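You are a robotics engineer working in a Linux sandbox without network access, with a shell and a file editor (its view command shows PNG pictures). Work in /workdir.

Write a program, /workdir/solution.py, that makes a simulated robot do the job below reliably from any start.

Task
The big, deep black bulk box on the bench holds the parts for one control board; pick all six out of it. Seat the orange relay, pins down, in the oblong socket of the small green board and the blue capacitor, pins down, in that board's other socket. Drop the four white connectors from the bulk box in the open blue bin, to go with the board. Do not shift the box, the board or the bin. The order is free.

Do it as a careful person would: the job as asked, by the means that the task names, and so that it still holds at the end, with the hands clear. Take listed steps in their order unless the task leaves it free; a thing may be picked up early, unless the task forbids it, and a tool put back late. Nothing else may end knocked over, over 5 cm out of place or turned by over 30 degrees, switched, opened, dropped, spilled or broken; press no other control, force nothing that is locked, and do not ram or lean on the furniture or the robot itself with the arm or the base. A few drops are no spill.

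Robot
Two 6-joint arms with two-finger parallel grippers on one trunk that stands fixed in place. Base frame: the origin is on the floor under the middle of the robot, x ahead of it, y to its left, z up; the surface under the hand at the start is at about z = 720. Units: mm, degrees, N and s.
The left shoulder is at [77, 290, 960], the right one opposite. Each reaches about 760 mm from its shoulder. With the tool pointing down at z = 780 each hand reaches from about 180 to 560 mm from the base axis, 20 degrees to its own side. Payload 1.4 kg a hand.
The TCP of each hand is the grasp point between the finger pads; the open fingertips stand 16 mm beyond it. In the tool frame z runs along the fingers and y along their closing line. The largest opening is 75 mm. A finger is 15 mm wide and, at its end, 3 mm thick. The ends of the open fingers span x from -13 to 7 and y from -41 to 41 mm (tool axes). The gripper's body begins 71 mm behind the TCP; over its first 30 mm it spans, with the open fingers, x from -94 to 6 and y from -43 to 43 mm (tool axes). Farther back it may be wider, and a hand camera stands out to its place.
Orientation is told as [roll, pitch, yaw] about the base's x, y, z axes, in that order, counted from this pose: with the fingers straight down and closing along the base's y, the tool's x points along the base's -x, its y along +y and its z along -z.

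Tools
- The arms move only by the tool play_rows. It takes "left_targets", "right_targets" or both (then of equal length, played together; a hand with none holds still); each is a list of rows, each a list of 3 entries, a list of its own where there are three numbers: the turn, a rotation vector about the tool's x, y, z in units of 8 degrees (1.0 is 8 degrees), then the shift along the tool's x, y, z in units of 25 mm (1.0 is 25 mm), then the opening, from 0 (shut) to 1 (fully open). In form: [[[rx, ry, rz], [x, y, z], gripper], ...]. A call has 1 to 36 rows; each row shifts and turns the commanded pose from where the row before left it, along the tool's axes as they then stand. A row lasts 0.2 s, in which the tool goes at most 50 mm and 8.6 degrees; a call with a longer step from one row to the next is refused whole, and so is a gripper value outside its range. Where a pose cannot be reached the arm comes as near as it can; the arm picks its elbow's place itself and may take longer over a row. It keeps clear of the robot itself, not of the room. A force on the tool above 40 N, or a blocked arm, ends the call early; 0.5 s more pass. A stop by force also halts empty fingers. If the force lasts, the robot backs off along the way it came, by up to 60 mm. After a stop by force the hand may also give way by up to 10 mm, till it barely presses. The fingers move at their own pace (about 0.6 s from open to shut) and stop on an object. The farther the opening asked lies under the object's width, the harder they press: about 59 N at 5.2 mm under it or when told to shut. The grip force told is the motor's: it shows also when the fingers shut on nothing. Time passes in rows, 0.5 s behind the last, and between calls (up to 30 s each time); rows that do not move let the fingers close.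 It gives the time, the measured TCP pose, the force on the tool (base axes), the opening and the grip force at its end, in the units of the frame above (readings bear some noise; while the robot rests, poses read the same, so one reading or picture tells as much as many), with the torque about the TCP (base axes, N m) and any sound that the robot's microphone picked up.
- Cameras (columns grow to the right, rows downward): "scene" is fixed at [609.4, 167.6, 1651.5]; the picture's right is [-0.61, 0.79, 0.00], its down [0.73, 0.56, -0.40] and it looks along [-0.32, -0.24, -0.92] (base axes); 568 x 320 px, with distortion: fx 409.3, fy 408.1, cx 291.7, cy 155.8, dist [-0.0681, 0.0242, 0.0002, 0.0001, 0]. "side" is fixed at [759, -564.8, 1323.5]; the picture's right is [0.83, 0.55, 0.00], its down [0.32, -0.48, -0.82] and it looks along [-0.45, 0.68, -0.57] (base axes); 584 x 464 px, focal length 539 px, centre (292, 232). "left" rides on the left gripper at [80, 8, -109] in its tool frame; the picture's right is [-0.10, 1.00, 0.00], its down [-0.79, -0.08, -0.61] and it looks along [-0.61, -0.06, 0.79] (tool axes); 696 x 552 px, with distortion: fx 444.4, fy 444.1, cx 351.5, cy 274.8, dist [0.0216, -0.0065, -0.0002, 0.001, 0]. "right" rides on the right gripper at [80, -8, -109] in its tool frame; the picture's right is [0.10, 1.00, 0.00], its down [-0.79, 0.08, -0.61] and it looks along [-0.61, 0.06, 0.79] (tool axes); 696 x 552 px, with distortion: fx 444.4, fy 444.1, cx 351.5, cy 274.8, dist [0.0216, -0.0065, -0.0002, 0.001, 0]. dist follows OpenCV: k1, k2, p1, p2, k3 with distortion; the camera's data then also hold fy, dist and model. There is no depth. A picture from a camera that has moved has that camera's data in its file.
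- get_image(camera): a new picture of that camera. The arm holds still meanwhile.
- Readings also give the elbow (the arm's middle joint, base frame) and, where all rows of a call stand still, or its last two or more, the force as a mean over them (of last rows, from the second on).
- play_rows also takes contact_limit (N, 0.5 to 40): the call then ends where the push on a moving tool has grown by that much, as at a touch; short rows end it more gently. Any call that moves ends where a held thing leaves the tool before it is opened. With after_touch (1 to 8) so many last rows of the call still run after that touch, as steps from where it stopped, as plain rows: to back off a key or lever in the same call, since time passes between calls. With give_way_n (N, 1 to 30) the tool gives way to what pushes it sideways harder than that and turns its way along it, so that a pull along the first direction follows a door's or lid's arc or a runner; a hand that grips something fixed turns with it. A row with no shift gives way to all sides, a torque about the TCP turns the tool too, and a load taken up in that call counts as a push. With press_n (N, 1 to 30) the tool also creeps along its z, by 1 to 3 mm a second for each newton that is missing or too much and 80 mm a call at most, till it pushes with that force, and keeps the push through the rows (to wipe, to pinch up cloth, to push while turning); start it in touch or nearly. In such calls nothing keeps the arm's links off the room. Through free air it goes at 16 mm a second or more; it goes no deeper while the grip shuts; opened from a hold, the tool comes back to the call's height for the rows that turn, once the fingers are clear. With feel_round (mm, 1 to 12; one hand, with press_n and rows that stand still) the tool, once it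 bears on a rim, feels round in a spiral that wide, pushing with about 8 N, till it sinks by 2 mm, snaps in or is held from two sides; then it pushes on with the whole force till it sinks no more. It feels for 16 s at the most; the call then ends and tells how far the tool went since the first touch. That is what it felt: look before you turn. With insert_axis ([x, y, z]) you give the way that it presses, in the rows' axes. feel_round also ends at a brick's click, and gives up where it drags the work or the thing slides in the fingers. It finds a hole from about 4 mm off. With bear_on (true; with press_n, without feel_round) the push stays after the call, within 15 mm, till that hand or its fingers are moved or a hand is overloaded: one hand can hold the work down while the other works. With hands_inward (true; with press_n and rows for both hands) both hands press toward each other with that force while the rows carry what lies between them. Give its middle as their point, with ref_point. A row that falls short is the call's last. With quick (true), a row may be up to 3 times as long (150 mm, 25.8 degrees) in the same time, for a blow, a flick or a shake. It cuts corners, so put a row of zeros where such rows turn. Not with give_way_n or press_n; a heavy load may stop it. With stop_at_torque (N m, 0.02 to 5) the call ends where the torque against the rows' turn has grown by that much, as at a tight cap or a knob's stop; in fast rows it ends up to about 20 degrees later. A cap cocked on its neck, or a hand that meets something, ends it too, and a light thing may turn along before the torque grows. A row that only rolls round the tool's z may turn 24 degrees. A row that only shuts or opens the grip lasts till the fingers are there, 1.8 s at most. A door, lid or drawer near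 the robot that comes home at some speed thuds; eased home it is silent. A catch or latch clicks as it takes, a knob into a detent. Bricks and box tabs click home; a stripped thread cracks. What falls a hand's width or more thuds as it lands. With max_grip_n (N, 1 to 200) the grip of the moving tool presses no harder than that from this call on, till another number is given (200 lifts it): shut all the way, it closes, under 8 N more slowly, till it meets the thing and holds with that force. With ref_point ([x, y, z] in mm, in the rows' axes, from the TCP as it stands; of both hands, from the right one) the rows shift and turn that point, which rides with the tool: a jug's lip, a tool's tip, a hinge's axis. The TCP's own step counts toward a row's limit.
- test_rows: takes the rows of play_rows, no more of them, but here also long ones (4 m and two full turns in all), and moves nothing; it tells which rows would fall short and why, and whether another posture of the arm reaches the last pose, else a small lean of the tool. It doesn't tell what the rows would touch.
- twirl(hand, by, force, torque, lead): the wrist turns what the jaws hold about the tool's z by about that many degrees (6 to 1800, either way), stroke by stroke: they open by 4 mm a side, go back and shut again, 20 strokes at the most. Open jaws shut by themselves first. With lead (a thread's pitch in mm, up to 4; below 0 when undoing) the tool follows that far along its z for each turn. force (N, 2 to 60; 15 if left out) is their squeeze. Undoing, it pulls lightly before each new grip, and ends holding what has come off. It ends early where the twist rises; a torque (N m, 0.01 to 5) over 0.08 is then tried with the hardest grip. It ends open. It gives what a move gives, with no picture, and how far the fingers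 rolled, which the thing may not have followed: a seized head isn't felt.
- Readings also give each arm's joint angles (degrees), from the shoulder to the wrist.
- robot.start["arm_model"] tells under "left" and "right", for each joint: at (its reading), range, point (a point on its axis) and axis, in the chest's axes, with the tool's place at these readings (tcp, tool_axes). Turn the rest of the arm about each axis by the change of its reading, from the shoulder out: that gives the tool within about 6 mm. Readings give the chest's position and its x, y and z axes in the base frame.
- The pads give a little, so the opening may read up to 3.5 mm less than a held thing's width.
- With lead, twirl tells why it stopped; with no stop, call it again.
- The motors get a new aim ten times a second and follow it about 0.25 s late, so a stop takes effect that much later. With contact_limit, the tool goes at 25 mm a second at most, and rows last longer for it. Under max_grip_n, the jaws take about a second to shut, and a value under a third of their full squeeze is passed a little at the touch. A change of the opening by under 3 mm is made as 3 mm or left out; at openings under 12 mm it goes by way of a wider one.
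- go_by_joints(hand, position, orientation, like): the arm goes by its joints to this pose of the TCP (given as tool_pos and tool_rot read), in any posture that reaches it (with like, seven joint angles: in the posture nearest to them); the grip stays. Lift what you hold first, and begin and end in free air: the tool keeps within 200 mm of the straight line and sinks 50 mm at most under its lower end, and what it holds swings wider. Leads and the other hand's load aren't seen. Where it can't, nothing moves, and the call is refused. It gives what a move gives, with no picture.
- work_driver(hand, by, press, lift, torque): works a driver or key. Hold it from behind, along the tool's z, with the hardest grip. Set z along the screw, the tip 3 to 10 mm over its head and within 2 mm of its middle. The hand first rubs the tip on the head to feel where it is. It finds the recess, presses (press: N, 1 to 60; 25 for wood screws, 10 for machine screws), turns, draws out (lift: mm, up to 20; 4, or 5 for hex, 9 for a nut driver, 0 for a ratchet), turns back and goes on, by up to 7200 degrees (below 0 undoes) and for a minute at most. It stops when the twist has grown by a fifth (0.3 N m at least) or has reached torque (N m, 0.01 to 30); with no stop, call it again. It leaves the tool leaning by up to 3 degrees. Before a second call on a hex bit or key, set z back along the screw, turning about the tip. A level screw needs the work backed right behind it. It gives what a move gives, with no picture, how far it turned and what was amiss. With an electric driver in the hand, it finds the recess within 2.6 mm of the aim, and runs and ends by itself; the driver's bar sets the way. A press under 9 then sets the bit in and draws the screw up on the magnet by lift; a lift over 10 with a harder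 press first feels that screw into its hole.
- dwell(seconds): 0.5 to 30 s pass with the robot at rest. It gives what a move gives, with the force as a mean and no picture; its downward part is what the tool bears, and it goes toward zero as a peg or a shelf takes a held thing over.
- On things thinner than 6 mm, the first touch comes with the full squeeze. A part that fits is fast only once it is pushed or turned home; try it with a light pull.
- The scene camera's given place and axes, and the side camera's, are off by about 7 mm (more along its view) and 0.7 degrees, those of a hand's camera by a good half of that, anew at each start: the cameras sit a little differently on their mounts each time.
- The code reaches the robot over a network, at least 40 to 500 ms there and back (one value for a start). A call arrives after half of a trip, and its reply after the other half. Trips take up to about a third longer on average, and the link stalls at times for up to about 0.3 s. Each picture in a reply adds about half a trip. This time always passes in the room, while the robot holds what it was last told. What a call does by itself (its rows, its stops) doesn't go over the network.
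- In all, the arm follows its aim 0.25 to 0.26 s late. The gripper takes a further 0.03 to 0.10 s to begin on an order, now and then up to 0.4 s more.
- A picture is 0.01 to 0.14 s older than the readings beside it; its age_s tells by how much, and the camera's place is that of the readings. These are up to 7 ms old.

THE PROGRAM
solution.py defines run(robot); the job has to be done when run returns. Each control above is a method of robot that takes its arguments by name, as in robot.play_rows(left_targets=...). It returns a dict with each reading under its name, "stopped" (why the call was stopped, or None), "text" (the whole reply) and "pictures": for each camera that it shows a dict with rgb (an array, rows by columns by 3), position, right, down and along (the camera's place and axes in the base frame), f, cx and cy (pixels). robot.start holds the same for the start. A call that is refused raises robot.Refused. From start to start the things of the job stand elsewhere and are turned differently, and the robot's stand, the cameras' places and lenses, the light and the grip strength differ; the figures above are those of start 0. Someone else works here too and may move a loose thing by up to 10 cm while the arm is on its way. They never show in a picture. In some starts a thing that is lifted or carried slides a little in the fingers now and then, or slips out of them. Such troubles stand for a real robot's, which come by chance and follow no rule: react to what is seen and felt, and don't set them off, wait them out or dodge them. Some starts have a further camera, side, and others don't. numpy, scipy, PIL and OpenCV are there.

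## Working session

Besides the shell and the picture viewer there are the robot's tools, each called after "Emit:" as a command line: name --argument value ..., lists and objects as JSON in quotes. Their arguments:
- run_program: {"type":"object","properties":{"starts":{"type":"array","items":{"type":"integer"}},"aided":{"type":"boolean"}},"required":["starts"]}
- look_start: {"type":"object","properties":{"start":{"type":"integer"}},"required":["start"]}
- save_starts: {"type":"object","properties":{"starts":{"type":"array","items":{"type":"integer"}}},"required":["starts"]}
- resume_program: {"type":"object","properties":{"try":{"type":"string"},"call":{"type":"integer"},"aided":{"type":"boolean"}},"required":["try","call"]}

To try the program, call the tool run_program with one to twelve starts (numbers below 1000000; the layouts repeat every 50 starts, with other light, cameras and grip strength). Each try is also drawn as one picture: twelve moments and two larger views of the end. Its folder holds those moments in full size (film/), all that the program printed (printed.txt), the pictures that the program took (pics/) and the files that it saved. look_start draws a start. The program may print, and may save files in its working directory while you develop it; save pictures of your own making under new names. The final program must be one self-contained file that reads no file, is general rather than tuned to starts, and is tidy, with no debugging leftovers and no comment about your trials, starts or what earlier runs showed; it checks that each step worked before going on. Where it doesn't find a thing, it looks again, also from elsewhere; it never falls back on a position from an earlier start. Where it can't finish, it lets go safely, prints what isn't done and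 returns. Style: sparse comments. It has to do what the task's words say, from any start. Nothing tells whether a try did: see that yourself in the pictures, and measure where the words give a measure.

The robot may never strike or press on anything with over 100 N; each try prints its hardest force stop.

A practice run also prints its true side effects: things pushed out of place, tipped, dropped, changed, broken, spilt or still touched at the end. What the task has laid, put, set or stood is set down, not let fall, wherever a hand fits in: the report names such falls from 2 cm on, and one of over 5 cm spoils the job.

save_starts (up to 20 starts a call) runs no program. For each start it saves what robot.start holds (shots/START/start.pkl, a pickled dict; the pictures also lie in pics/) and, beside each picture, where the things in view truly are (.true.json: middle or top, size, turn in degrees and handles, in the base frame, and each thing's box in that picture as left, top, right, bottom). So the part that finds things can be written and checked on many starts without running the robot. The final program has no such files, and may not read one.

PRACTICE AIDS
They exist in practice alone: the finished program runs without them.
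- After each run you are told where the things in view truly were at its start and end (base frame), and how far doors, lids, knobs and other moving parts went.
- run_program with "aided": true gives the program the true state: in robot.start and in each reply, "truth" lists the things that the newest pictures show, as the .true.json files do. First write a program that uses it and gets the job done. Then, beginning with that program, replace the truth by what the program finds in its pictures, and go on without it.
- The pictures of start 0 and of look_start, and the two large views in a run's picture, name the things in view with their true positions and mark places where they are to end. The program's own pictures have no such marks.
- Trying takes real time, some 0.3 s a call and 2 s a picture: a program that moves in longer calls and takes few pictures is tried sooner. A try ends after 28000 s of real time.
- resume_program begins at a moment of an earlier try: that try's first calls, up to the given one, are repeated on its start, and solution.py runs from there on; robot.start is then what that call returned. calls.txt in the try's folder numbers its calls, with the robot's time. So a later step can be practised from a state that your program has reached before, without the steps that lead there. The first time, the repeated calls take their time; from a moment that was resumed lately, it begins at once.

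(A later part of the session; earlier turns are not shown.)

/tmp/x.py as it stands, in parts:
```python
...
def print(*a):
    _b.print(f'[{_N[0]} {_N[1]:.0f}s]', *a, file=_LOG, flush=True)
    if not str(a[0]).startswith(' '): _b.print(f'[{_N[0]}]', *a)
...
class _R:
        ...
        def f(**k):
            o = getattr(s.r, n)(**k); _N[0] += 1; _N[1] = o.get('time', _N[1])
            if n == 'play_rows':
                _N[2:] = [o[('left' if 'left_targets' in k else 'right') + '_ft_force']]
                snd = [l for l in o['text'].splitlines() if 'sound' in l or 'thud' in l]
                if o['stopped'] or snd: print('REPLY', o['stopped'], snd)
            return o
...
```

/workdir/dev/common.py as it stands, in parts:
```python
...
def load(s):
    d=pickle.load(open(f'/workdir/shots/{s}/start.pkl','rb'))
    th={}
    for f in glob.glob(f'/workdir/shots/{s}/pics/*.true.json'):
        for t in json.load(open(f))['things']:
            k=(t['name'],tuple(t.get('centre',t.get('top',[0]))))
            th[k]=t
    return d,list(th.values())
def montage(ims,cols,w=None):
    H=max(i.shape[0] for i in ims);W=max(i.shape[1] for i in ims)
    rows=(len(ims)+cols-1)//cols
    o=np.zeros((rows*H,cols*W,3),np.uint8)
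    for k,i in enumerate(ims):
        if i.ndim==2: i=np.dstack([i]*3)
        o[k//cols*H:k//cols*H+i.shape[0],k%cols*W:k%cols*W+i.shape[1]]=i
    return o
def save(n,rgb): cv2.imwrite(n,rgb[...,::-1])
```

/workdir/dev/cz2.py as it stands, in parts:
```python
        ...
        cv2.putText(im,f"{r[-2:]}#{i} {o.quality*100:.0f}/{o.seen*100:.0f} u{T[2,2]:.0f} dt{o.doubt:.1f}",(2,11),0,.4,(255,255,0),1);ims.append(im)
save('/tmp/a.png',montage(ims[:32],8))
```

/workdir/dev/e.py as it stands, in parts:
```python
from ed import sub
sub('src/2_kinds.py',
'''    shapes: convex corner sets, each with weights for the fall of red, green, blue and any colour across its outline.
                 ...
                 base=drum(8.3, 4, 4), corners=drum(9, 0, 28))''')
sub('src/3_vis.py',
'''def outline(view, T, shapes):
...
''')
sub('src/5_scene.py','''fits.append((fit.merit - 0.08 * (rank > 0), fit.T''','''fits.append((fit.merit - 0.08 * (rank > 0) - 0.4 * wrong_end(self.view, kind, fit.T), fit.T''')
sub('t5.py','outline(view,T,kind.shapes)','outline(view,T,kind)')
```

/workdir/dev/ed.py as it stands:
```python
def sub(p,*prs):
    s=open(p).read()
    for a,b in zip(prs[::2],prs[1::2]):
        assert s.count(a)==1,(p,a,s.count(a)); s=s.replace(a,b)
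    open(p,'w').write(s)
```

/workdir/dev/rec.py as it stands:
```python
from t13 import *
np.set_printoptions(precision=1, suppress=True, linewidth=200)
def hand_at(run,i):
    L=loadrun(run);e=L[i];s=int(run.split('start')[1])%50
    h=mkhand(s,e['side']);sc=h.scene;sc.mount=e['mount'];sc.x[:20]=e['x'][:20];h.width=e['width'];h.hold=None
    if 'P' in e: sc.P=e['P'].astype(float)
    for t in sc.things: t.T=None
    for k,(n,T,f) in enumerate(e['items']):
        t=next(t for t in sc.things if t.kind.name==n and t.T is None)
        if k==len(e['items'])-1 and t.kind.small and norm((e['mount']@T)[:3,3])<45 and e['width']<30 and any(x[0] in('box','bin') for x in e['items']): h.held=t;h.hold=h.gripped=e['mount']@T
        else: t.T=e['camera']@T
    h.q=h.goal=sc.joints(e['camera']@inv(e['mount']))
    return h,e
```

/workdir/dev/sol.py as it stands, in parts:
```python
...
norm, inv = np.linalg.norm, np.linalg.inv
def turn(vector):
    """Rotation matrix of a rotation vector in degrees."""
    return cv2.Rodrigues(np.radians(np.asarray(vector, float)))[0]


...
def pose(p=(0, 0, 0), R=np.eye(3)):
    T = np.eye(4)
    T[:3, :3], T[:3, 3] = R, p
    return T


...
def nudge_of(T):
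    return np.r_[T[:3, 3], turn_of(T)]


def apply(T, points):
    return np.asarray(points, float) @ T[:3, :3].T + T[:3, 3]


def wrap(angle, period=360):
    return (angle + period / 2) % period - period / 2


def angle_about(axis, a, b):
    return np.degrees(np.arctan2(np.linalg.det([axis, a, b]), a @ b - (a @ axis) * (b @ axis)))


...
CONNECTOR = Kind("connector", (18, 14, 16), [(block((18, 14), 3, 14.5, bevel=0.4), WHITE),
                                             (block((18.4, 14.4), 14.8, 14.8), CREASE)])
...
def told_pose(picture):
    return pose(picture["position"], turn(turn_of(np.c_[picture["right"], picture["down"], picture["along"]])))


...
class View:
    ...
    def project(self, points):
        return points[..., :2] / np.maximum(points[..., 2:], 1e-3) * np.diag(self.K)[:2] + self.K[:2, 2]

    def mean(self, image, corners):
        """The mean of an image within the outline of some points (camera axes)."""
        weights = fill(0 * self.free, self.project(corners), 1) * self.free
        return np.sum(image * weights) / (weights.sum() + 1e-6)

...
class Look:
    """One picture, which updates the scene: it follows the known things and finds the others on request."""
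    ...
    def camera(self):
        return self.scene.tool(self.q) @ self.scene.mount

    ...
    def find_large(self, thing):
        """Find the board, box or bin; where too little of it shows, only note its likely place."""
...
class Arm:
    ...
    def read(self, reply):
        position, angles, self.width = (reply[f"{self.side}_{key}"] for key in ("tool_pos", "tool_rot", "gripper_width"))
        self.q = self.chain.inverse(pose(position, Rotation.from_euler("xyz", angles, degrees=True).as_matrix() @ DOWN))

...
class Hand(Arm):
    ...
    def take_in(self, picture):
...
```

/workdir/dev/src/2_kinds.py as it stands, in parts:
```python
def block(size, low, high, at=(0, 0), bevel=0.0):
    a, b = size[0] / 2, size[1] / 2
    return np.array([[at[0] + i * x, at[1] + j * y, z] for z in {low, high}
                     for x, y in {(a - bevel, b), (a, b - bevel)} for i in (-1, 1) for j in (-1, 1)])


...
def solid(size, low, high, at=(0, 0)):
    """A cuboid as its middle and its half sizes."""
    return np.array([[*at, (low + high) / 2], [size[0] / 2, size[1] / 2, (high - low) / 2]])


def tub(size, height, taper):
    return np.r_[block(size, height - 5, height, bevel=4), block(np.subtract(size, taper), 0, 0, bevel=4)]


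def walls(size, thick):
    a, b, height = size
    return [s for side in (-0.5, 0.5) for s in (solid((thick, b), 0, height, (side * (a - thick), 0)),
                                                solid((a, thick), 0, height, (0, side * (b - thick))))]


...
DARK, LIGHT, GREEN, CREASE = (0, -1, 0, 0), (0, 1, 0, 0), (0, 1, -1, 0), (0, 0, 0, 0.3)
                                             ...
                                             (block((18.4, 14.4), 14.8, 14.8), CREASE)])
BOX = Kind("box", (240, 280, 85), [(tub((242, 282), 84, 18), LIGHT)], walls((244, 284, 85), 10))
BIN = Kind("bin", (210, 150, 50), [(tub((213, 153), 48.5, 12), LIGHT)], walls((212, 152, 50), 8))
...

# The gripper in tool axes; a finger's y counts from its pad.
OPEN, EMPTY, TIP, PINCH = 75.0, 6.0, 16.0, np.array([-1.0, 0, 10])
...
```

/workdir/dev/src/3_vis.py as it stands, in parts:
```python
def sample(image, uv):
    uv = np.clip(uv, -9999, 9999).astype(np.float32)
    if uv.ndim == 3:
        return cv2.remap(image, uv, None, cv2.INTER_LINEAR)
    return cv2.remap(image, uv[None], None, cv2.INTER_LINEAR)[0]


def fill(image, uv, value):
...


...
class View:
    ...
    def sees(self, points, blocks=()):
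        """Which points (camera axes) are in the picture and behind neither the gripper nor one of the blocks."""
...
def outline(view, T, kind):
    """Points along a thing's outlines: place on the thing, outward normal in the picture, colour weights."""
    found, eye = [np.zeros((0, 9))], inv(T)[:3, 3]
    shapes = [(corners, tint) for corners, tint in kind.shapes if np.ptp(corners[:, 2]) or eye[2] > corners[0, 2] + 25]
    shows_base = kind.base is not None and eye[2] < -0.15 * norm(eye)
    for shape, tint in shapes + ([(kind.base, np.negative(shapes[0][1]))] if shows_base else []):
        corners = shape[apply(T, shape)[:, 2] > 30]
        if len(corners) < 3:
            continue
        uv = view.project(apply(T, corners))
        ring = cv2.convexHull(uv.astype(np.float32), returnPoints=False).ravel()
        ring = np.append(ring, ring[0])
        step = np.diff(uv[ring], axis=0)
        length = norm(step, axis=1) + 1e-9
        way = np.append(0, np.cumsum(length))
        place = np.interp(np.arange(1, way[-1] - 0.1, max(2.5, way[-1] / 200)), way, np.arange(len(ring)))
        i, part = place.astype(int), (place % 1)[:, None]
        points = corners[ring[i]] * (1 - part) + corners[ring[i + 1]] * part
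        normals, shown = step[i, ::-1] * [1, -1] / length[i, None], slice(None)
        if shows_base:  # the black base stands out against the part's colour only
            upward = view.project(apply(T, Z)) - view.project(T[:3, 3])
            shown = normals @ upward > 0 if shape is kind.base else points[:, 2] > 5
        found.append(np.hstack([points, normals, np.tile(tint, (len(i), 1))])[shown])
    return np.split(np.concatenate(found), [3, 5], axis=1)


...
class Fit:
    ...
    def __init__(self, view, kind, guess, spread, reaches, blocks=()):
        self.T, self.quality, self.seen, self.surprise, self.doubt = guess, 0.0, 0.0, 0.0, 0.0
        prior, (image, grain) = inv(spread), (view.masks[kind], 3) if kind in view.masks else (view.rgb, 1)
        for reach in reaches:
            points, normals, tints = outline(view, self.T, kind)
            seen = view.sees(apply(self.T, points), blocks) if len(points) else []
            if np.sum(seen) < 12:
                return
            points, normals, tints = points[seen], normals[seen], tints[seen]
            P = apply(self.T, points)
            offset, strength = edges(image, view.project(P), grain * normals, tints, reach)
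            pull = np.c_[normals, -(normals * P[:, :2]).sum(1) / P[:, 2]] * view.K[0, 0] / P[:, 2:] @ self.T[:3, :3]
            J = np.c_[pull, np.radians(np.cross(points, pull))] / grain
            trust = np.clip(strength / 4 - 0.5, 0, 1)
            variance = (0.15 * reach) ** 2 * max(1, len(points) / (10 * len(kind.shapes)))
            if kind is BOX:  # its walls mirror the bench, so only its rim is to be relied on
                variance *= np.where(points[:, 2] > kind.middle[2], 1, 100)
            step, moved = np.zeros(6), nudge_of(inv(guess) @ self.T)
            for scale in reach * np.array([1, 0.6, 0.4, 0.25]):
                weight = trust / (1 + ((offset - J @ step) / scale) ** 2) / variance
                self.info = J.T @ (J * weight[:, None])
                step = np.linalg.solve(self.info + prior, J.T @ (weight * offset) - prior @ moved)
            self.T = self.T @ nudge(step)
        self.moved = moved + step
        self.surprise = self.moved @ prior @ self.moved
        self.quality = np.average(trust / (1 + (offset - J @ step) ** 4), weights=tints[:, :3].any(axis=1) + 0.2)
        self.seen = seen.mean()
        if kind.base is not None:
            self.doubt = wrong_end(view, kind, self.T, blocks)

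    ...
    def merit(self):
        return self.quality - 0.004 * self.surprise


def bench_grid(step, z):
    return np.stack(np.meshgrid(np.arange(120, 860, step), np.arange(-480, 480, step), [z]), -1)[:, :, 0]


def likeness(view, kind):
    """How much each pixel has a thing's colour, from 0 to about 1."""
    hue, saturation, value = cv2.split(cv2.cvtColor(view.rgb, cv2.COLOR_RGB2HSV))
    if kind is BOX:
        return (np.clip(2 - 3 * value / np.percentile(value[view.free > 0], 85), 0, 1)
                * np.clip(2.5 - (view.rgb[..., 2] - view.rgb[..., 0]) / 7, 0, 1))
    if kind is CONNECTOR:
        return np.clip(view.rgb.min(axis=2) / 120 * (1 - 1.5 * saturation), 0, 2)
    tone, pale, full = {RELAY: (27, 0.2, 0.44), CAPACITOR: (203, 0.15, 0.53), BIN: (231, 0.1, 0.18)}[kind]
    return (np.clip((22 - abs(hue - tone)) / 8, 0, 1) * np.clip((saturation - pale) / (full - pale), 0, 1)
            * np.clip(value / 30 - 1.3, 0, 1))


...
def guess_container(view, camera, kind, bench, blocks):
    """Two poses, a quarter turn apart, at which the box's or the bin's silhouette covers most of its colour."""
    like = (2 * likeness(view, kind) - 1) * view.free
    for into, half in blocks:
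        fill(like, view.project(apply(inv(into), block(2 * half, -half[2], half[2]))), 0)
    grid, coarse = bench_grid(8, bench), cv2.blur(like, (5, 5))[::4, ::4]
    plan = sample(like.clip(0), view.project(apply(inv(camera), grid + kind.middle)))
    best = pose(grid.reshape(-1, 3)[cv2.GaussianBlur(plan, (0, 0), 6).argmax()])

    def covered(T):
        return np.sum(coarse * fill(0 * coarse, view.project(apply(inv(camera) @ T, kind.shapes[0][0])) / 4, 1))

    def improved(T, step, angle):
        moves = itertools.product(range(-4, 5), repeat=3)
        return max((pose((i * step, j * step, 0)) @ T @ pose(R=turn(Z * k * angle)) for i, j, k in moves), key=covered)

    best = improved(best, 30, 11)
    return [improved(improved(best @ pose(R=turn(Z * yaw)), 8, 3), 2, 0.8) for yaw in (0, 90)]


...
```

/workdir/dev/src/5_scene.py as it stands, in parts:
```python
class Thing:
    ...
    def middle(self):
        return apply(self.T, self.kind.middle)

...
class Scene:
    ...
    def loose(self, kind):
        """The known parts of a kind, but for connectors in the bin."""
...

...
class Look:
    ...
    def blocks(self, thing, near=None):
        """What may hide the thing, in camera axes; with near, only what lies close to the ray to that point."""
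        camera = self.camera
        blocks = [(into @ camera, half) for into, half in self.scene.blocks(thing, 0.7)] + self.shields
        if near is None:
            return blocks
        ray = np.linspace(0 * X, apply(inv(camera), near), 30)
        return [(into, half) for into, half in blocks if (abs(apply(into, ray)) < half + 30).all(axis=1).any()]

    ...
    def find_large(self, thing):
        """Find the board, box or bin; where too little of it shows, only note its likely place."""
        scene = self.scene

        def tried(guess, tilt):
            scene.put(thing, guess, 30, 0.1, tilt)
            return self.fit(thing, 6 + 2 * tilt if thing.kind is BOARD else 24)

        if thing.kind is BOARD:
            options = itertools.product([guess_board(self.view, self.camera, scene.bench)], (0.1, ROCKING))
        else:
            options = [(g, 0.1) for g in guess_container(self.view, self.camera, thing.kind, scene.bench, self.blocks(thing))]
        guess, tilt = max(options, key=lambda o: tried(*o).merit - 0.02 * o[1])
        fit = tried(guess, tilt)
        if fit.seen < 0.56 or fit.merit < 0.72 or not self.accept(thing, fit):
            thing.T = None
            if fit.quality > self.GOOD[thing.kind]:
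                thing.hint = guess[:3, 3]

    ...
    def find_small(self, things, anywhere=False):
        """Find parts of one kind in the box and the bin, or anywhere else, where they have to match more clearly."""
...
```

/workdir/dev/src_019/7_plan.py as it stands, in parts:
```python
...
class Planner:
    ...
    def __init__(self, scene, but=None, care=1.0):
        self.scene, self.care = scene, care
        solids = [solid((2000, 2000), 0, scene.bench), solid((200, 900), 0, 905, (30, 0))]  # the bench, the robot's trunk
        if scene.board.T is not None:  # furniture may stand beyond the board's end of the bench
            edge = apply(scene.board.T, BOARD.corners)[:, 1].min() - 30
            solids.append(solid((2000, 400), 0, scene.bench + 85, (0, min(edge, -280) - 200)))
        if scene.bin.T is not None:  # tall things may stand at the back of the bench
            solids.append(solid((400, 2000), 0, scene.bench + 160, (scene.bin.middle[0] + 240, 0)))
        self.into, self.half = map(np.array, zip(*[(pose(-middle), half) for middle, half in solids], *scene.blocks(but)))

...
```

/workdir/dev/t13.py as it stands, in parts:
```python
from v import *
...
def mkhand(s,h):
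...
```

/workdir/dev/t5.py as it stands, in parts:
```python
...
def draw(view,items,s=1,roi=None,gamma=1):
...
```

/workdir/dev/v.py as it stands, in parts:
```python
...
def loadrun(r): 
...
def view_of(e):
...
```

```bash
cd /workdir/dev; cat > bx.py <<'E'
# benchmark of fresh finds of large things
from rec import *
from multiprocessing import Pool
import glob,re,os
def collect():
    out=[]
    for d in sorted(glob.glob('../runs/01[6789]_*')+glob.glob('../runs/02*_*')):
        run=os.path.basename(d)
        if not os.path.exists(d+'/log.pkl'): continue
        L=loadrun(run);seen=[]
        for m in re.finditer(r'look#(\d+) .*?(box|bin|boa)\*',open(d+'/log.txt').read()):
            i=int(m[1]);e=L[i]
            if i<2 or any(k==m[2] and s==e['side'] and norm(p-e['camera'][:3,3])<15 for k,s,p in seen): continue
            seen.append((m[2],e['side'],e['camera'][:3,3]));e.pop('P',0);out.append((run,i,m[2],e))
    pickle.dump(out,open('/tmp/bx.pkl','wb'))
def go(a):
    run,i,k,e=a;cv2.setNumThreads(1);s=int(run.split('start')[1])%50
    h=mkhand(s,e['side']);sc=h.scene;sc.mount=e['mount'];h.looked_from=h.q
    st,_=load(s);h.told_mount=inv(h.aim)@told_pose(st['pictures'][e['side']]);t={'box':sc.box,'bin':sc.bin,'boa':sc.board}[k];true=t.T
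    for u in sc.things:u.T=None
    h.cast=e['cast'];h.width=e['width']
    lk=h.take_in({**e['pic'],'rgb':cv2.imdecode(e['pic']['rgb'],-1)});Q=[];old=lk.fit
    lk.fit=lambda *a:(Q.append(old(*a)),Q[-1])[1]
    lk.find_large(t);f=Q[-1];T=lk.camera@f.T;d=nudge_of(inv(true)@T)
    return run[1:3]+'_'+run.split('start')[1],i,e['side'][0],t.T is not None,f.quality,f.seen,f.surprise,norm((T-true)[:2,3]),wrap(angle_about(Z,true[:3,0],T[:3,0]),180)
if __name__=='__main__':
    if sys.argv[1]=='c': collect();sys.exit()
    D=[a for a in pickle.load(open('/tmp/bx.pkl','rb')) if a[2]==sys.argv[1]]
    R=Pool(2).map(go,D)
    print('found',sum(r[3] for r in R),'of',len(R),'mean q',np.mean([r[4] for r in R]))
    print(' | '.join('%s#%d%s %d q%.2f s%.2f u%.0f e%.0f a%.0f'%r for r in R if not r[3] or r[7]>30 or abs(r[8])>5))
E
export OMP_NUM_THREADS=1; python bx.py c; time python bx.py box
```

```text
found 26 of 80 mean q 0.6854985040516279
18_54#2r 0 q0.54 s0.74 u2 e29 a-3 | 18_54#3r 0 q0.54 s0.79 u2 e14 a-3 | 18_54#4r 0 q0.81 s0.53 u13 e86 a88 | 18_54#5r 0 q0.53 s0.43 u0 e30 a-2 | 18_57#2r 1 q0.90 s0.82 u1 e29 a7 | 18_57#3r 0 q0.69 s0.83 u0 e21 a7 | 18_57#4r 1 q0.80 s0.57 u12 e73 a-83 | 19_16#2r 0 q0.64 s0.80 u1 e23 a1 | 19_16#78r 0 q0.41 s0.18 u0 e534 a-13 | 19_16#81r 0 q0.57 s0.83 u1 e28 a1 | 19_18#63l 0 q0.66 s0.90 u2 e16 a-1 | 19_2#2r 0 q0.64 s0.77 u1 e11 a2 | 19_3#2r 0 q0.62 s0.79 u0 e9 a-1 | 19_5#68l 0 q0.85 s0.48 u0 e6 a1 | 19_8#52l 0 q0.72 s0.83 u1 e8 a1 | 20_20#2r 0 q0.67 s0.76 u1 e24 a1 | 20_20#13l 0 q0.71 s0.66 u18 e95 a87 | 20_20#14l 0 q0.40 s0.69 u9 e29 a-4 | 20_20#15l 0 q0.69 s0.43 u9 e22 a-2 | 20_20#16l 0 q0.44 s0.64 u7 e125 a88 | 20_20#17l 0 q0.97 s0.52 u5 e29 a-2 | 20_20#22l 0 q0.43 s0.55 u14 e97 a85 | 20_20#23l 0 q0.08 s0.26 u0 e702 a-13 | 20_20#27l 0 q0.82 s0.41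 u25 e74 a88 | 20_20#29l 0 q0.47 s0.36 u13 e99 a86 | 20_20#30l 0 q0.96 s0.56 u5 e28 a-2 | 20_20#40l 0 q0.96 s0.49 u5 e26 a-2 | 20_20#43l 0 q0.54 s0.87 u5 e33 a-1 | 20_20#44l 0 q0.71 s0.79 u11 e24 a-2 | 20_20#45l 0 q0.60 s0.47 u19 e90 a87 | 20_20#46l 0 q0.49 s0.86 u7 e27 a2 | 20_20#68l 0 q0.78 s0.52 u27 e81 a87 | 20_20#69l 0 q0.65 s0.91 u2 e28 a-2 | 20_20#112l 0 q0.54 s0.49 u10 e89 a-5 | 20_20#143r 0 q0.49 s0.58 u0 e31 a-0 | 20_20#203l 0 q0.26 s0.49 u1 e163 a-3 | 20_20#261l 0 q0.57 s0.49 u20 e93 a85 | 20_22#2r 0 q0.94 s0.32 u0 e64 a-90 | 20_22#104l 1 q0.81 s0.78 u8 e15 a6 | 20_23#2r 0 q0.51 s0.82 u4 e45 a2 | 20_23#3r 0 q0.58 s0.78 u5 e41 a0 | 20_23#4r 0 q0.77 s0.54 u15 e85 a-89 | 20_23#5r 0 q0.36 s0.83 u8 e80 a-88 | 20_23#9r 0 q0.45 s0.31 u2 e88 a5 | 20_24#145r 0 q0.85 s0.52 u0 e32 a-89 | 20_24#146r 0 q0.70 s0.80 u1 e21 a1 | 20_24#147r 0 q0.68 s0.65 u2 e21 a1 | 20_24#148r 0 q0.62 s0.85 u2 e21 a1 | 20_24#149r 0 q0.79 s0.35 u0 e14 a-90 | 20_25#2r 0 q0.44 s0.50 u1 e49 a-88 | 20_25#3r 0 q0.27 s0.28 u0 e31 a23 | 20_25#4r 0 q0.65 s0.57 u1 e13 a-0 | 20_25#5r 0 q0.57 s0.68 u2 e16 a-4 | 20_25#18r 0 q0.33 s0.54 u3 e8 a82 | 20_25#64l 0 q0.53 s0.66 u13 e73 a88 | 20_25#65l 0 q0.55 s0.79 u9 e24 a-2 | 20_25#66l 0 q0.98 s0.44 u1 e8 a-1
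real	0m15.078s
user	0m26.929s
sys	0m1.197s
```

```bash
cd /workdir/dev; cat > bxv.py <<'E'
from bx import *
import sol
D=pickle.load(open('/tmp/bx.pkl','rb'));ims=[]
for a in sys.argv[1:]:
    r,i=a.split('#');x=next(d for d in D if d[0][1:3]+'_'+d[0].split('start')[1]==r and d[1]==int(i))
    Q=[];old=Look.fit
    def f(s,t,reach=0):
        o=old(s,t,reach);Q.append((s,t,o));return o
    Look.fit=f;res=go(x);Look.fit=old;lk,t,o=Q[-1];v=lk.view
    im=draw(v,[(t.kind,o.T)],.55,gamma=.7);cv2.putText(im,a+' q%.2f'%o.quality,(3,12),0,.45,(255,255,0),1);ims.append(im[:260])
    v.rgb=v.masks[t.kind]*8.5;ims.append(draw(v,[(t.kind,o.T)],.55)[:260])
save('/tmp/a.png',montage(ims,4))
E
python bxv.py 18_54#2 18_54#3 18_57#4 19_16#81 19_18#63 20_23#2 20_24#148 20_25#3
```

```text
(no output)
```

View /tmp/a.png

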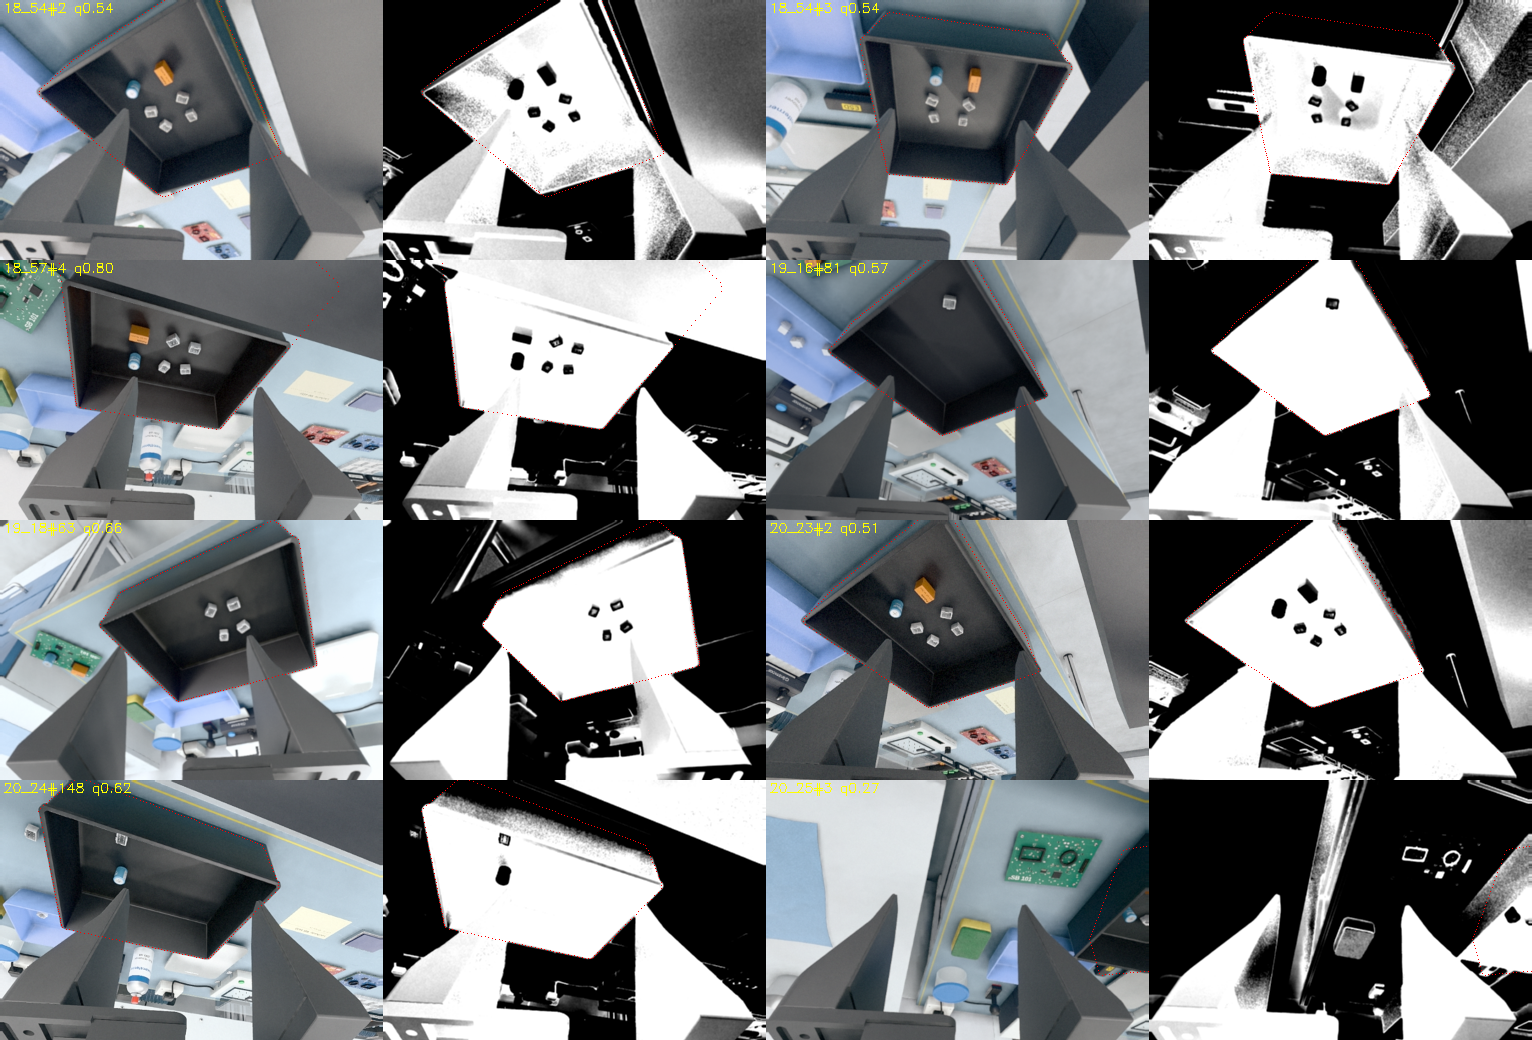

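```bash
cd /workdir/dev; cp -r src src_020; cat > x2.py <<'E'
from bx import *
D=pickle.load(open('/tmp/bx.pkl','rb'));ims=[]
for a in '18_57#4 20_20#14 20_20#13 20_24#148 18_54#2 18_54#3 20_23#2 20_20#43'.split():
    r,i=a.split('#');e=next(d for d in D if d[0][1:3]+'_'+d[0].split('start')[1]==r and d[1]==int(i))[3]
    v=view_of(e);im=draw(v,[],.55,gamma=.7)
    for x,z,c in((130,905,(255,0,0)),(110,895,(0,255,0))):
      P=apply(inv(e['camera']),[(x,y,z) for y in range(-450,451,5)]);P=P[P[:,2]>20]
      for u in v.project(P)*.55: cv2.circle(im,tuple(u.astype(int)),1,c,-1)
    ims.append(im[:260]);print(a,e['camera'][:3,3])
save('/tmp/a.png',montage(ims,4))
E
python x2.py
```

```text
18_57#4 [   55.8    58.8  1032.6]
20_20#14 [   69.0   167.9  1086.8]
20_20#13 [   84.7   285.8  1086.2]
20_24#148 [   86.9    78.9  1032.2]
18_54#2 [ 176.5 -140.2 1084.2]
18_54#3 [ 355.9 -232.1 1062.6]
20_23#2 [ 215.4  -95.9 1063.7]
20_20#43 [  229.3   432.4  1083.9]
```

View /tmp/a.png

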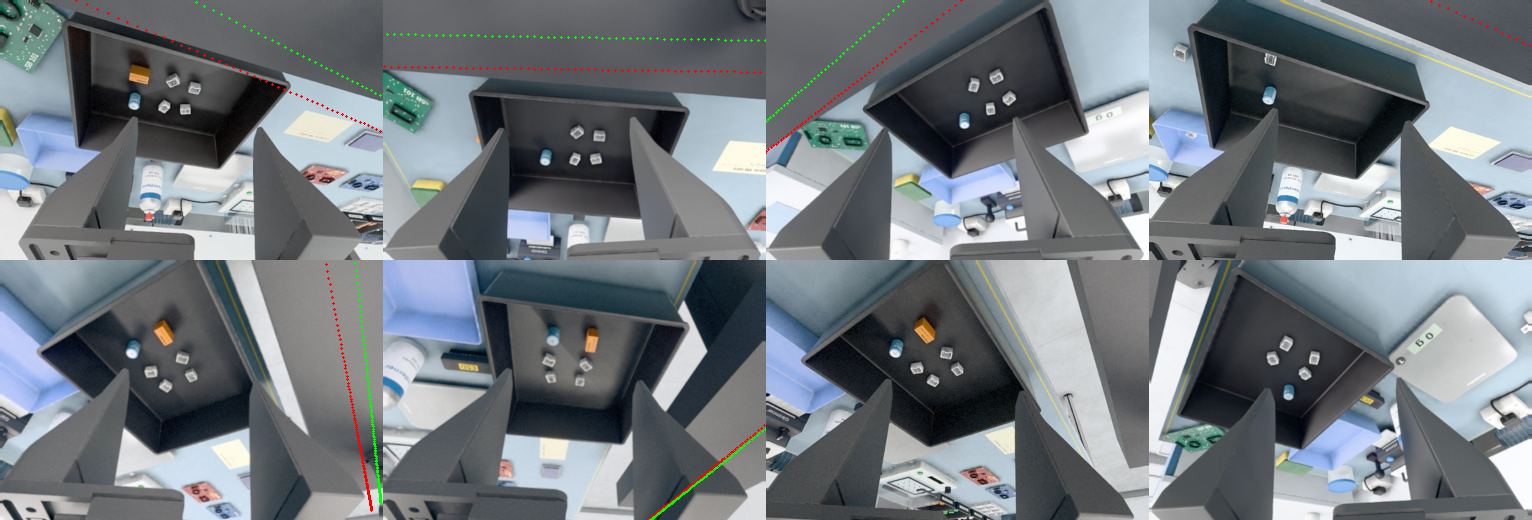

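```bash
cd /workdir/dev; python - <<'E'
from ed import *
sub('src/2_kinds.py','''[(tub((242, 282), 84, 18), LIGHT)], walls((244, 284, 85), 10))''','''[(tub((242, 282), 84, 18), LIGHT)], walls((244, 284, 85), 10))''',
'''# The gripper in tool axes''','''TRUNK = solid((200, 900), 0, 905, (30, 0))

# The gripper in tool axes''')
sub('src/7_plan.py','''solid((200, 900), 0, 905, (30, 0))]  # the bench, the robot's trunk''','''TRUNK]''')
sub('src/5_scene.py','''        blocks = [(into @ camera, half) for into, half in self.scene.blocks(thing, 0.7)] + self.shields
''','''        blocks = self.scene.blocks(thing, 0.7) + [(pose(-TRUNK[0]), TRUNK[1] + 10)]
        blocks = [(into @ camera, half) for into, half in blocks] + self.shields
''')
sub('src/3_vis.py','''    like = (2 * likeness(view, kind) - 1) * view.free
    for into, half in blocks:
        fill(like, view.project(apply(inv(into), block(2 * half, -half[2], half[2]))), 0)
    grid, coarse = bench_grid(8, bench), cv2.blur(like, (5, 5))[::4, ::4]
    plan = sample(like.clip(0), view.project(apply(inv(camera), grid + kind.middle)))
''','''    coarse = cv2.blur(2 * likeness(view, kind) - 1, (5, 5))[::4, ::4]
    rays = np.dstack([*4 * np.indices(coarse.shape)[::-1], np.ones(coarse.shape)]) @ inv(view.K).T
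    lengths = (camera[2, 3] - bench - kind.middle[2]) / np.maximum(-rays @ camera[2, :3], 0.1)
    grid, coarse = bench_grid(8, bench), coarse * view.sees(rays * lengths[..., None], blocks)
    plan = sample(coarse.clip(0), view.project(apply(inv(camera), grid + kind.middle)) / 4)
''',
'''            if kind is BOX:  # its walls mirror the bench, so only its rim is to be relied on
                variance *= np.where(points[:, 2] > kind.middle[2], 1, 100)
''','',
'''        if shows_base:  # the black''','''        if kind is BOX:  # its walls mirror the bench, so only its rim is to be relied on
            shown = points[:, 2] > kind.size[2] - 8
        elif shows_base:  # the black''')
E
bash build.sh dbg.py; export OMP_NUM_THREADS=1; python bx.py box;python bx.py bin; python bx.py boa
```

```text
found 58 of 80 mean q 0.8556343706852715
18_54#5r 0 q0.94 s0.18 u0 e40 a87 | 18_57#2r 1 q0.96 s0.79 u1 e32 a7 | 18_57#3r 1 q0.95 s0.87 u0 e20 a7 | 18_57#4r 1 q0.99 s0.84 u5 e25 a7 | 19_16#78r 0 q0.00 s0.00 u0 e549 a-13 | 19_5#68l 0 q1.00 s0.44 u0 e6 a1 | 20_20#14l 0 q0.96 s0.48 u5 e20 a-3 | 20_20#15l 0 q0.98 s0.46 u4 e23 a-2 | 20_20#22l 0 q0.92 s0.53 u3 e23 a-3 | 20_20#23l 0 q0.00 s0.00 u0 e695 a-13 | 20_20#29l 0 q1.00 s0.35 u3 e20 a-2 | 20_20#40l 0 q0.96 s0.49 u5 e26 a-2 | 20_20#46l 0 q0.70 s0.82 u5 e28 a2 | 20_20#143r 0 q0.00 s0.00 u0 e46 a1 | 20_20#203l 0 q1.00 s0.17 u0 e15 a-3 | 20_22#2r 0 q0.00 s0.00 u0 e76 a-1 | 20_22#104l 1 q0.96 s0.82 u7 e14 a6 | 20_23#9r 0 q0.94 s0.20 u2 e85 a5 | 20_23#10r 0 q0.63 s0.70 u9 e62 a2 | 20_24#145r 0 q0.00 s0.00 u0 e6 a1 | 20_24#149r 0 q0.00 s0.00 u0 e23 a2 | 20_25#2r 0 q0.00 s0.00 u0 e55 a0 | 20_25#3r 0 q0.00 s0.00 u0 e61 a12 | 20_25#4r 0 q0.94 s0.42 u1 e40 a90 | 20_25#5r 1 q0.92 s0.79 u9 e43 a90 | 20_25#18r 0 q0.50 s0.28 u1 e13 a-8 | 20_25#67l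 0 q0.97 s0.54 u0 e17 a-2
found 16 of 18 mean q 0.7937982388009073
19_21#31r 0 q0.57 s0.96 u4 e23 a-4 | 20_20#331l 0 q0.43 s0.94 u8 e12 a-10 | 20_23#49r 1 q0.81 s0.96 u8 e31 a1
found 4 of 11 mean q 0.7060248752758006
19_14#45r 0 q0.77 s0.83 u17 e9 a-3 | 19_18#31r 0 q0.24 s0.47 u1 e210 a74 | 19_2#24r 0 q0.97 s0.38 u2 e14 a1 | 19_21#15r 0 q0.22 s0.69 u2 e68 a-28 | 19_8#31r 0 q0.63 s0.90 u2 e12 a-2 | 20_24#89r 0 q0.82 s0.34 u3 e6 a1 | 20_26#197r 0 q0.38 s1.00 u17 e187 a-42
```

```bash
cd /workdir/dev; python bxv.py 20_25#5 20_25#4 20_20#46 20_23#10 19_21#31 20_20#331
```

```text
(no output)
```

View /tmp/a.png

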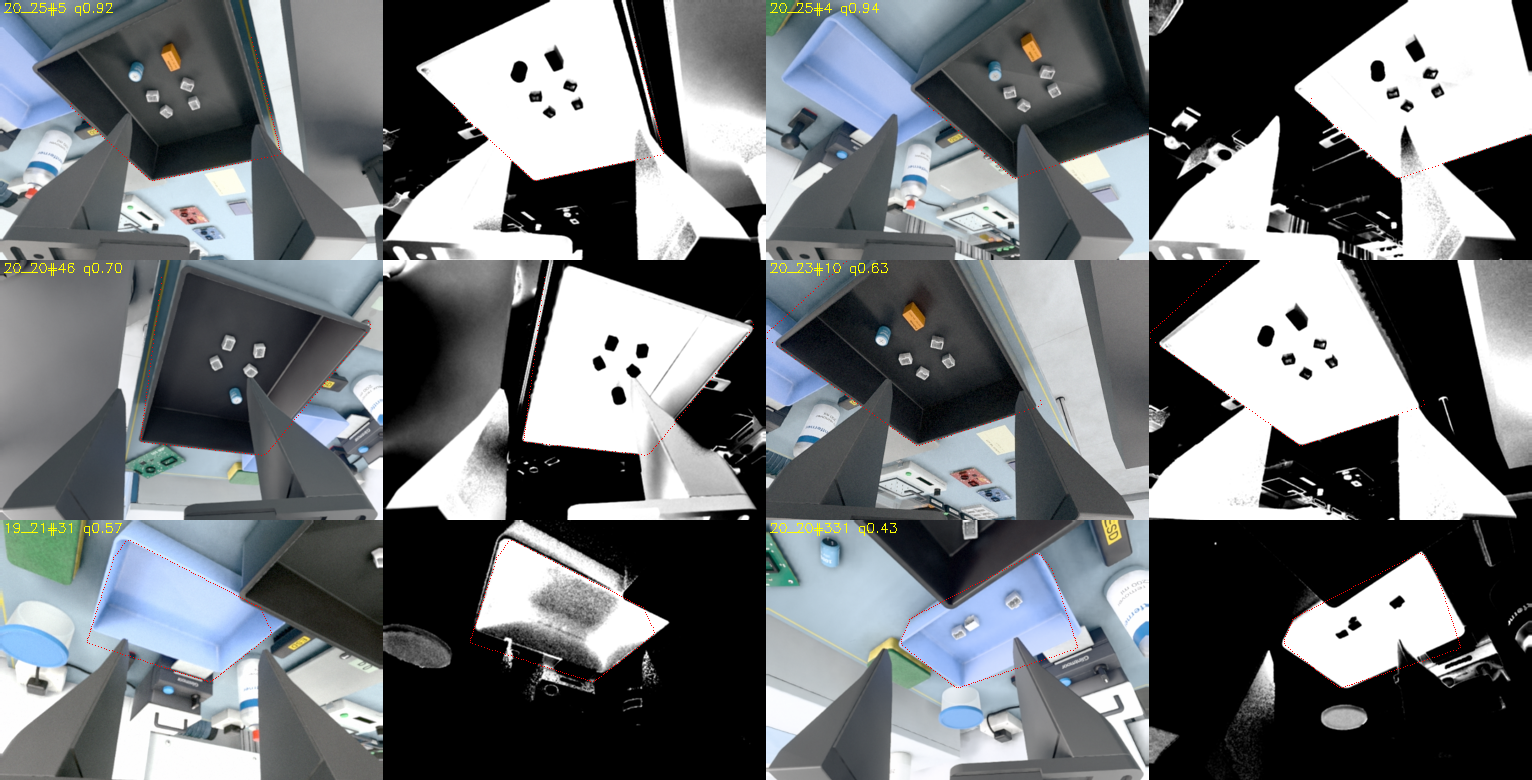

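```bash
cd /workdir/dev; python - <<'E'
from ed import *
sub('src/2_kinds.py','''[(tub((242, 282), 84, 18), LIGHT)]''','''[(block((242, 282), 79, 84, bevel=4), LIGHT)]''')
sub('src/3_vis.py','''        if kind is BOX:  # its walls mirror the bench, so only its rim is to be relied on
            shown = points[:, 2] > kind.size[2] - 8
        elif shows_base:''','''        if shows_base:''',
'np.clip(2.5 - (view.rgb[..., 2] - view.rgb[..., 0]) / 7, 0, 1))','np.clip(1.8 - (view.rgb[..., 2] - view.rgb[..., 0]) / 11, 0, 2))',
'coarse = cv2.blur(2 * likeness(view, kind) - 1, (5, 5))[::4, ::4]','coarse = cv2.blur(2 * likeness(view, kind).clip(0, 1) - 1, (5, 5))[::4, ::4]')
E
bash build.sh dbg.py; export OMP_NUM_THREADS=1; python bx.py box
```

```text
found 57 of 80 mean q 0.9185462402476571
18_54#5r 0 q0.86 s0.38 u2 e39 a-5 | 18_57#2r 1 q0.75 s0.82 u7 e46 a7 | 18_57#3r 1 q0.97 s0.91 u0 e21 a7 | 18_57#4r 1 q0.98 s0.58 u4 e24 a7 | 19_16#78r 0 q0.00 s0.00 u0 e506 a-20 | 19_5#67l 0 q0.93 s0.49 u18 e75 a-90 | 19_5#68l 0 q0.89 s0.43 u8 e44 a0 | 20_20#15l 0 q0.90 s0.40 u14 e60 a-3 | 20_20#17l 0 q0.99 s0.54 u5 e32 a-2 | 20_20#22l 0 q0.92 s0.34 u2 e23 a-3 | 20_20#23l 0 q0.00 s0.00 u0 e744 a42 | 20_20#29l 0 q0.96 s0.49 u0 e16 a-3 | 20_20#40l 0 q0.98 s0.49 u4 e25 a-2 | 20_20#143r 0 q0.84 s0.50 u1 e32 a1 | 20_20#203l 0 q0.98 s0.44 u0 e13 a-4 | 20_20#262l 0 q0.94 s0.50 u17 e80 a88 | 20_22#2r 0 q0.85 s0.36 u1 e37 a2 | 20_22#104l 1 q0.95 s0.81 u8 e14 a6 | 20_23#9r 0 q0.86 s0.29 u7 e105 a88 | 20_24#145r 0 q0.99 s0.49 u1 e15 a1 | 20_24#149r 0 q0.88 s0.39 u0 e35 a1 | 20_25#2r 0 q0.98 s0.38 u0 e20 a-2 | 20_25#3r 0 q0.97 s0.28 u1 e9 a-3 | 20_25#4r 0 q0.99 s0.42 u4 e65 a-90 | 20_25#18r 0 q0.82 s0.47 u0 e29 a-0 | 20_25#66l 0 q0.74 s0.43 u6 e6 a2 | 20_25#67l 0 q0.95 s0.47 u10 e27 a-1
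```

```bash
cd /workdir/dev; python bxv.py 18_57#2 19_5#67 20_20#262 20_20#15 19_5#68 20_25#67
```

```text
(no output)
```

View /tmp/a.png

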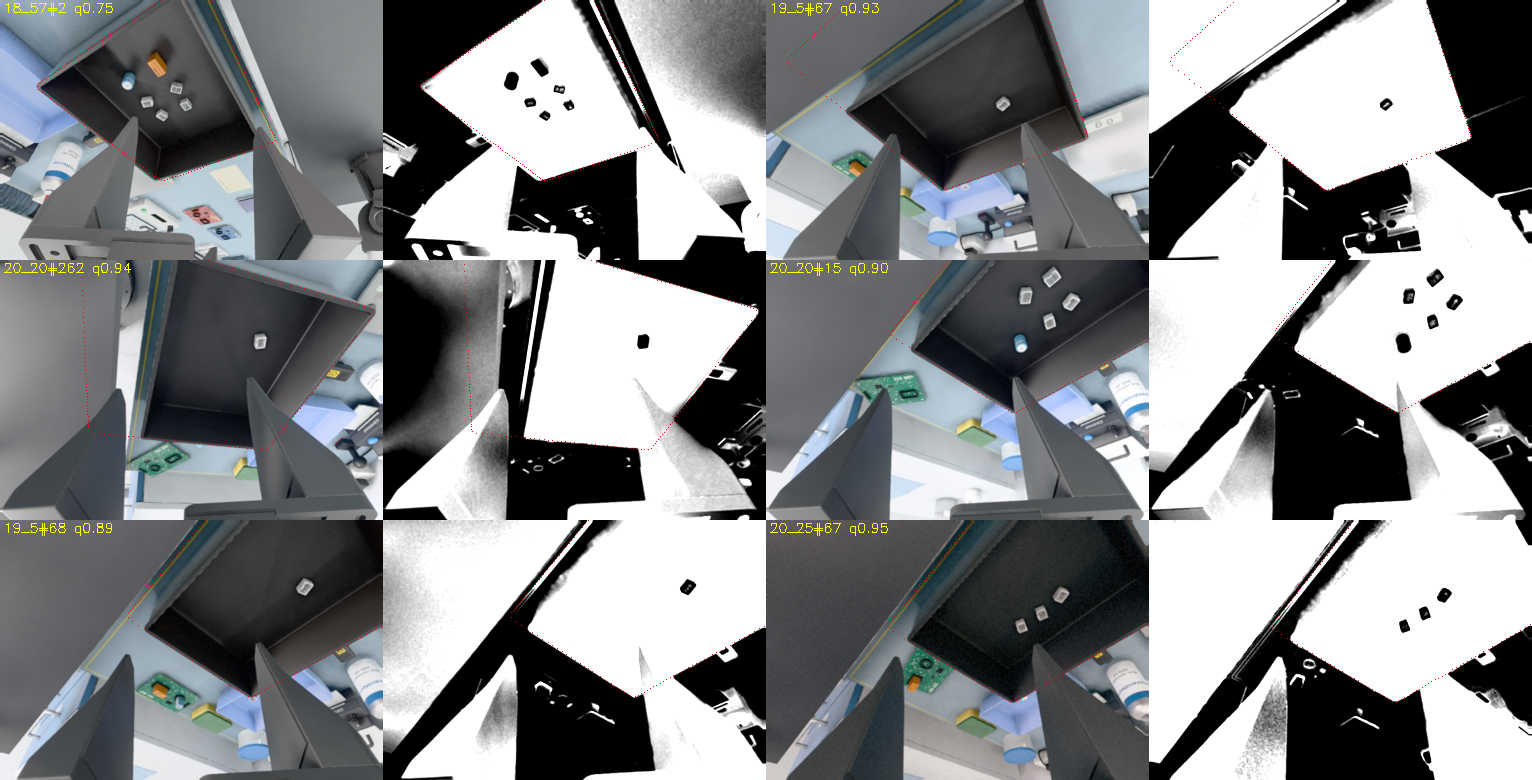

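```bash
cd /workdir/dev; python - <<'E'
from ed import *
sub('src/3_vis.py','''        return (np.clip(2 - 3 * value / np.percentile(value[view.free > 0], 85), 0, 1)
                * np.clip(1.8 - (view.rgb[..., 2] - view.rgb[..., 0]) / 11, 0, 2))
''','''        dark = np.clip(2 - 3 * value / np.percentile(value[view.free > 0], 85), 0, 1)
        neutral = np.clip(1.8 - abs(cv2.blur(view.rgb[..., 2] - view.rgb[..., 0], (3, 3))) / 11, 0, 2)
        return cv2.morphologyEx(dark * neutral, cv2.MORPH_OPEN, np.ones((9, 9)))
''')
sub('src/5_scene.py','''        guess, tilt = max(options, key=lambda o: tried(*o).merit - 0.02 * o[1])''','''        guess, tilt = max(options, key=lambda o: tried(*o).support - 0.02 * o[1])''')
sub('src/3_vis.py','''        return self.quality - 0.004 * self.surprise
''','''        return self.quality - 0.004 * self.surprise

    @property
    def support(self):
        return self.merit * np.sqrt(self.seen)
''')
sub('bx.py','''    return run[1:3]''','''    off=np.zeros(2)
    if t.T is not None and k=='box':
        lk.fit=old;lk.find_small(sc.parts[2:6]);OFF=np.array([(40,40),(45,0),(-15,40),(-20,0)]);B=t.T@pose(R=turn(Z*180*(t.T[0,0]<0)))
        C=[apply(inv(B),c.middle)[:2] for c in sc.loose(CONNECTOR)]
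        if len(C)==4: off=OFF.mean(0)-np.mean(C,0)
    return run[1:3]''',''',T[:3,0]),180)
''',''',T[:3,0]),180),*off
''',"a%.0f'%r for r in R if not r[3] or r[7]>30 or abs(r[8])>5))","a%.0f o%.0f,%.0f'%r for r in R if not r[3] or r[7]>35 or abs(r[8])>9 or norm(r[9:])>6));print(np.sort([norm(r[9:]) for r in R if any(r[9:])]))")
E
bash build.sh dbg.py; export OMP_NUM_THREADS=1; python bx.py box
```

```text
found 59 of 80 mean q 0.904376720187621
18_54#2r 1 q0.92 s0.75 u1 e7 a-2 o3,7 | 18_54#3r 1 q0.97 s0.78 u2 e15 a-2 o-0,7 | 18_54#4r 0 q0.70 s0.78 u4 e23 a-3 o0,0 | 18_54#5r 0 q0.92 s0.42 u7 e10 a-2 o0,0 | 18_54#6r 1 q0.93 s0.68 u2 e8 a-3 o-13,16 | 18_57#4r 1 q0.98 s0.58 u4 e23 a7 o-14,14 | 18_63#2r 1 q0.98 s0.80 u1 e9 a0 o-15,14 | 19_13#2r 1 q0.98 s0.81 u1 e13 a0 o-15,14 | 19_14#2r 1 q0.98 s0.78 u1 e8 a-2 o-17,13 | 19_16#2r 1 q0.99 s0.83 u2 e18 a2 o-10,28 | 19_16#78r 0 q0.00 s0.00 u0 e506 a-20 o0,0 | 19_18#2r 1 q0.80 s0.81 u1 e6 a3 o-15,15 | 19_18#63l 1 q0.85 s0.92 u3 e6 a-1 o8,-1 | 19_21#2r 1 q0.96 s0.79 u1 e7 a-3 o3,6 | 19_5#68l 0 q0.76 s0.50 u4 e7 a4 o0,0 | 20_20#13l 1 q0.97 s0.91 u4 e6 a-2 o-16,16 | 20_20#14l 1 q0.97 s0.68 u5 e9 a-3 o-14,16 | 20_20#15l 0 q0.97 s0.49 u4 e23 a-2 o0,0 | 20_20#16l 1 q0.97 s0.81 u6 e3 a-3 o-16,26 | 20_20#17l 0 q1.00 s0.54 u6 e33 a-2 o0,0 | 20_20#22l 0 q0.91 s0.34 u3 e23 a-3 o0,0 | 20_20#23l 0 q0.00 s0.00 u0 e743 a42 o0,0 | 20_20#27l 1 q0.95 s0.75 u4 e19 a-2 o-14,16 | 20_20#29l 0 q0.96 s0.49 u0 e16 a-3 o0,0 | 20_20#30l 1 q0.96 s0.57 u4 e6 a-2 o-14,16 | 20_20#40l 0 q0.97 s0.49 u5 e25 a-2 o0,0 | 20_20#43l 1 q0.98 s0.91 u3 e4 a-3 o1,-6 | 20_20#44l 1 q0.97 s0.84 u4 e8 a-2 o-15,26 | 20_20#45l 1 q0.99 s0.72 u5 e10 a-2 o-12,15 | 20_20#68l 1 q0.96 s0.89 u5 e13 a-2 o-13,16 | 20_20#112l 1 q0.96 s0.88 u3 e9 a-2 o-16,26 | 20_20#143r 0 q0.91 s0.54 u2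 e25 a1 o0,0 | 20_20#203l 0 q0.96 s0.44 u0 e13 a-4 o0,0 | 20_20#261l 0 q0.95 s0.56 u4 e25 a-2 o0,0 | 20_22#2r 0 q0.54 s0.30 u4 e67 a3 o0,0 | 20_22#3r 1 q0.97 s0.71 u2 e15 a-0 o-14,16 | 20_23#9r 0 q0.70 s0.29 u7 e106 a87 o0,0 | 20_24#145r 0 q0.97 s0.48 u1 e15 a1 o0,0 | 20_24#149r 0 q0.86 s0.39 u0 e34 a1 o0,0 | 20_25#2r 0 q0.87 s0.37 u0 e23 a-2 o0,0 | 20_25#3r 0 q0.85 s0.28 u0 e8 a-3 o0,0 | 20_25#4r 1 q0.98 s0.61 u1 e8 a-0 o2,7 | 20_25#18r 0 q0.90 s0.51 u2 e6 a-0 o0,0 | 20_25#27r 1 q0.99 s0.83 u1 e7 a-0 o4,7 | 20_25#66l 0 q0.97 s0.44 u1 e8 a-1 o0,0 | 20_26#2r 1 q0.99 s0.78 u2 e3 a-1 o-13,16
[  0.3   0.5   0.8   0.8   1.0   1.5   1.5   1.6   1.7   1.9   2.0   2.2   2.6   3.8   3.8   4.1   4.9   5.4   5.9   6.0   6.2   6.5   6.8   7.3   7.8   7.9   8.0  19.1  20.0  20.5  20.5  20.6  20.9
  20.9  20.9  21.0  21.0  21.3  21.4  21.7  22.6  29.7  29.9  30.2  30.6]
```

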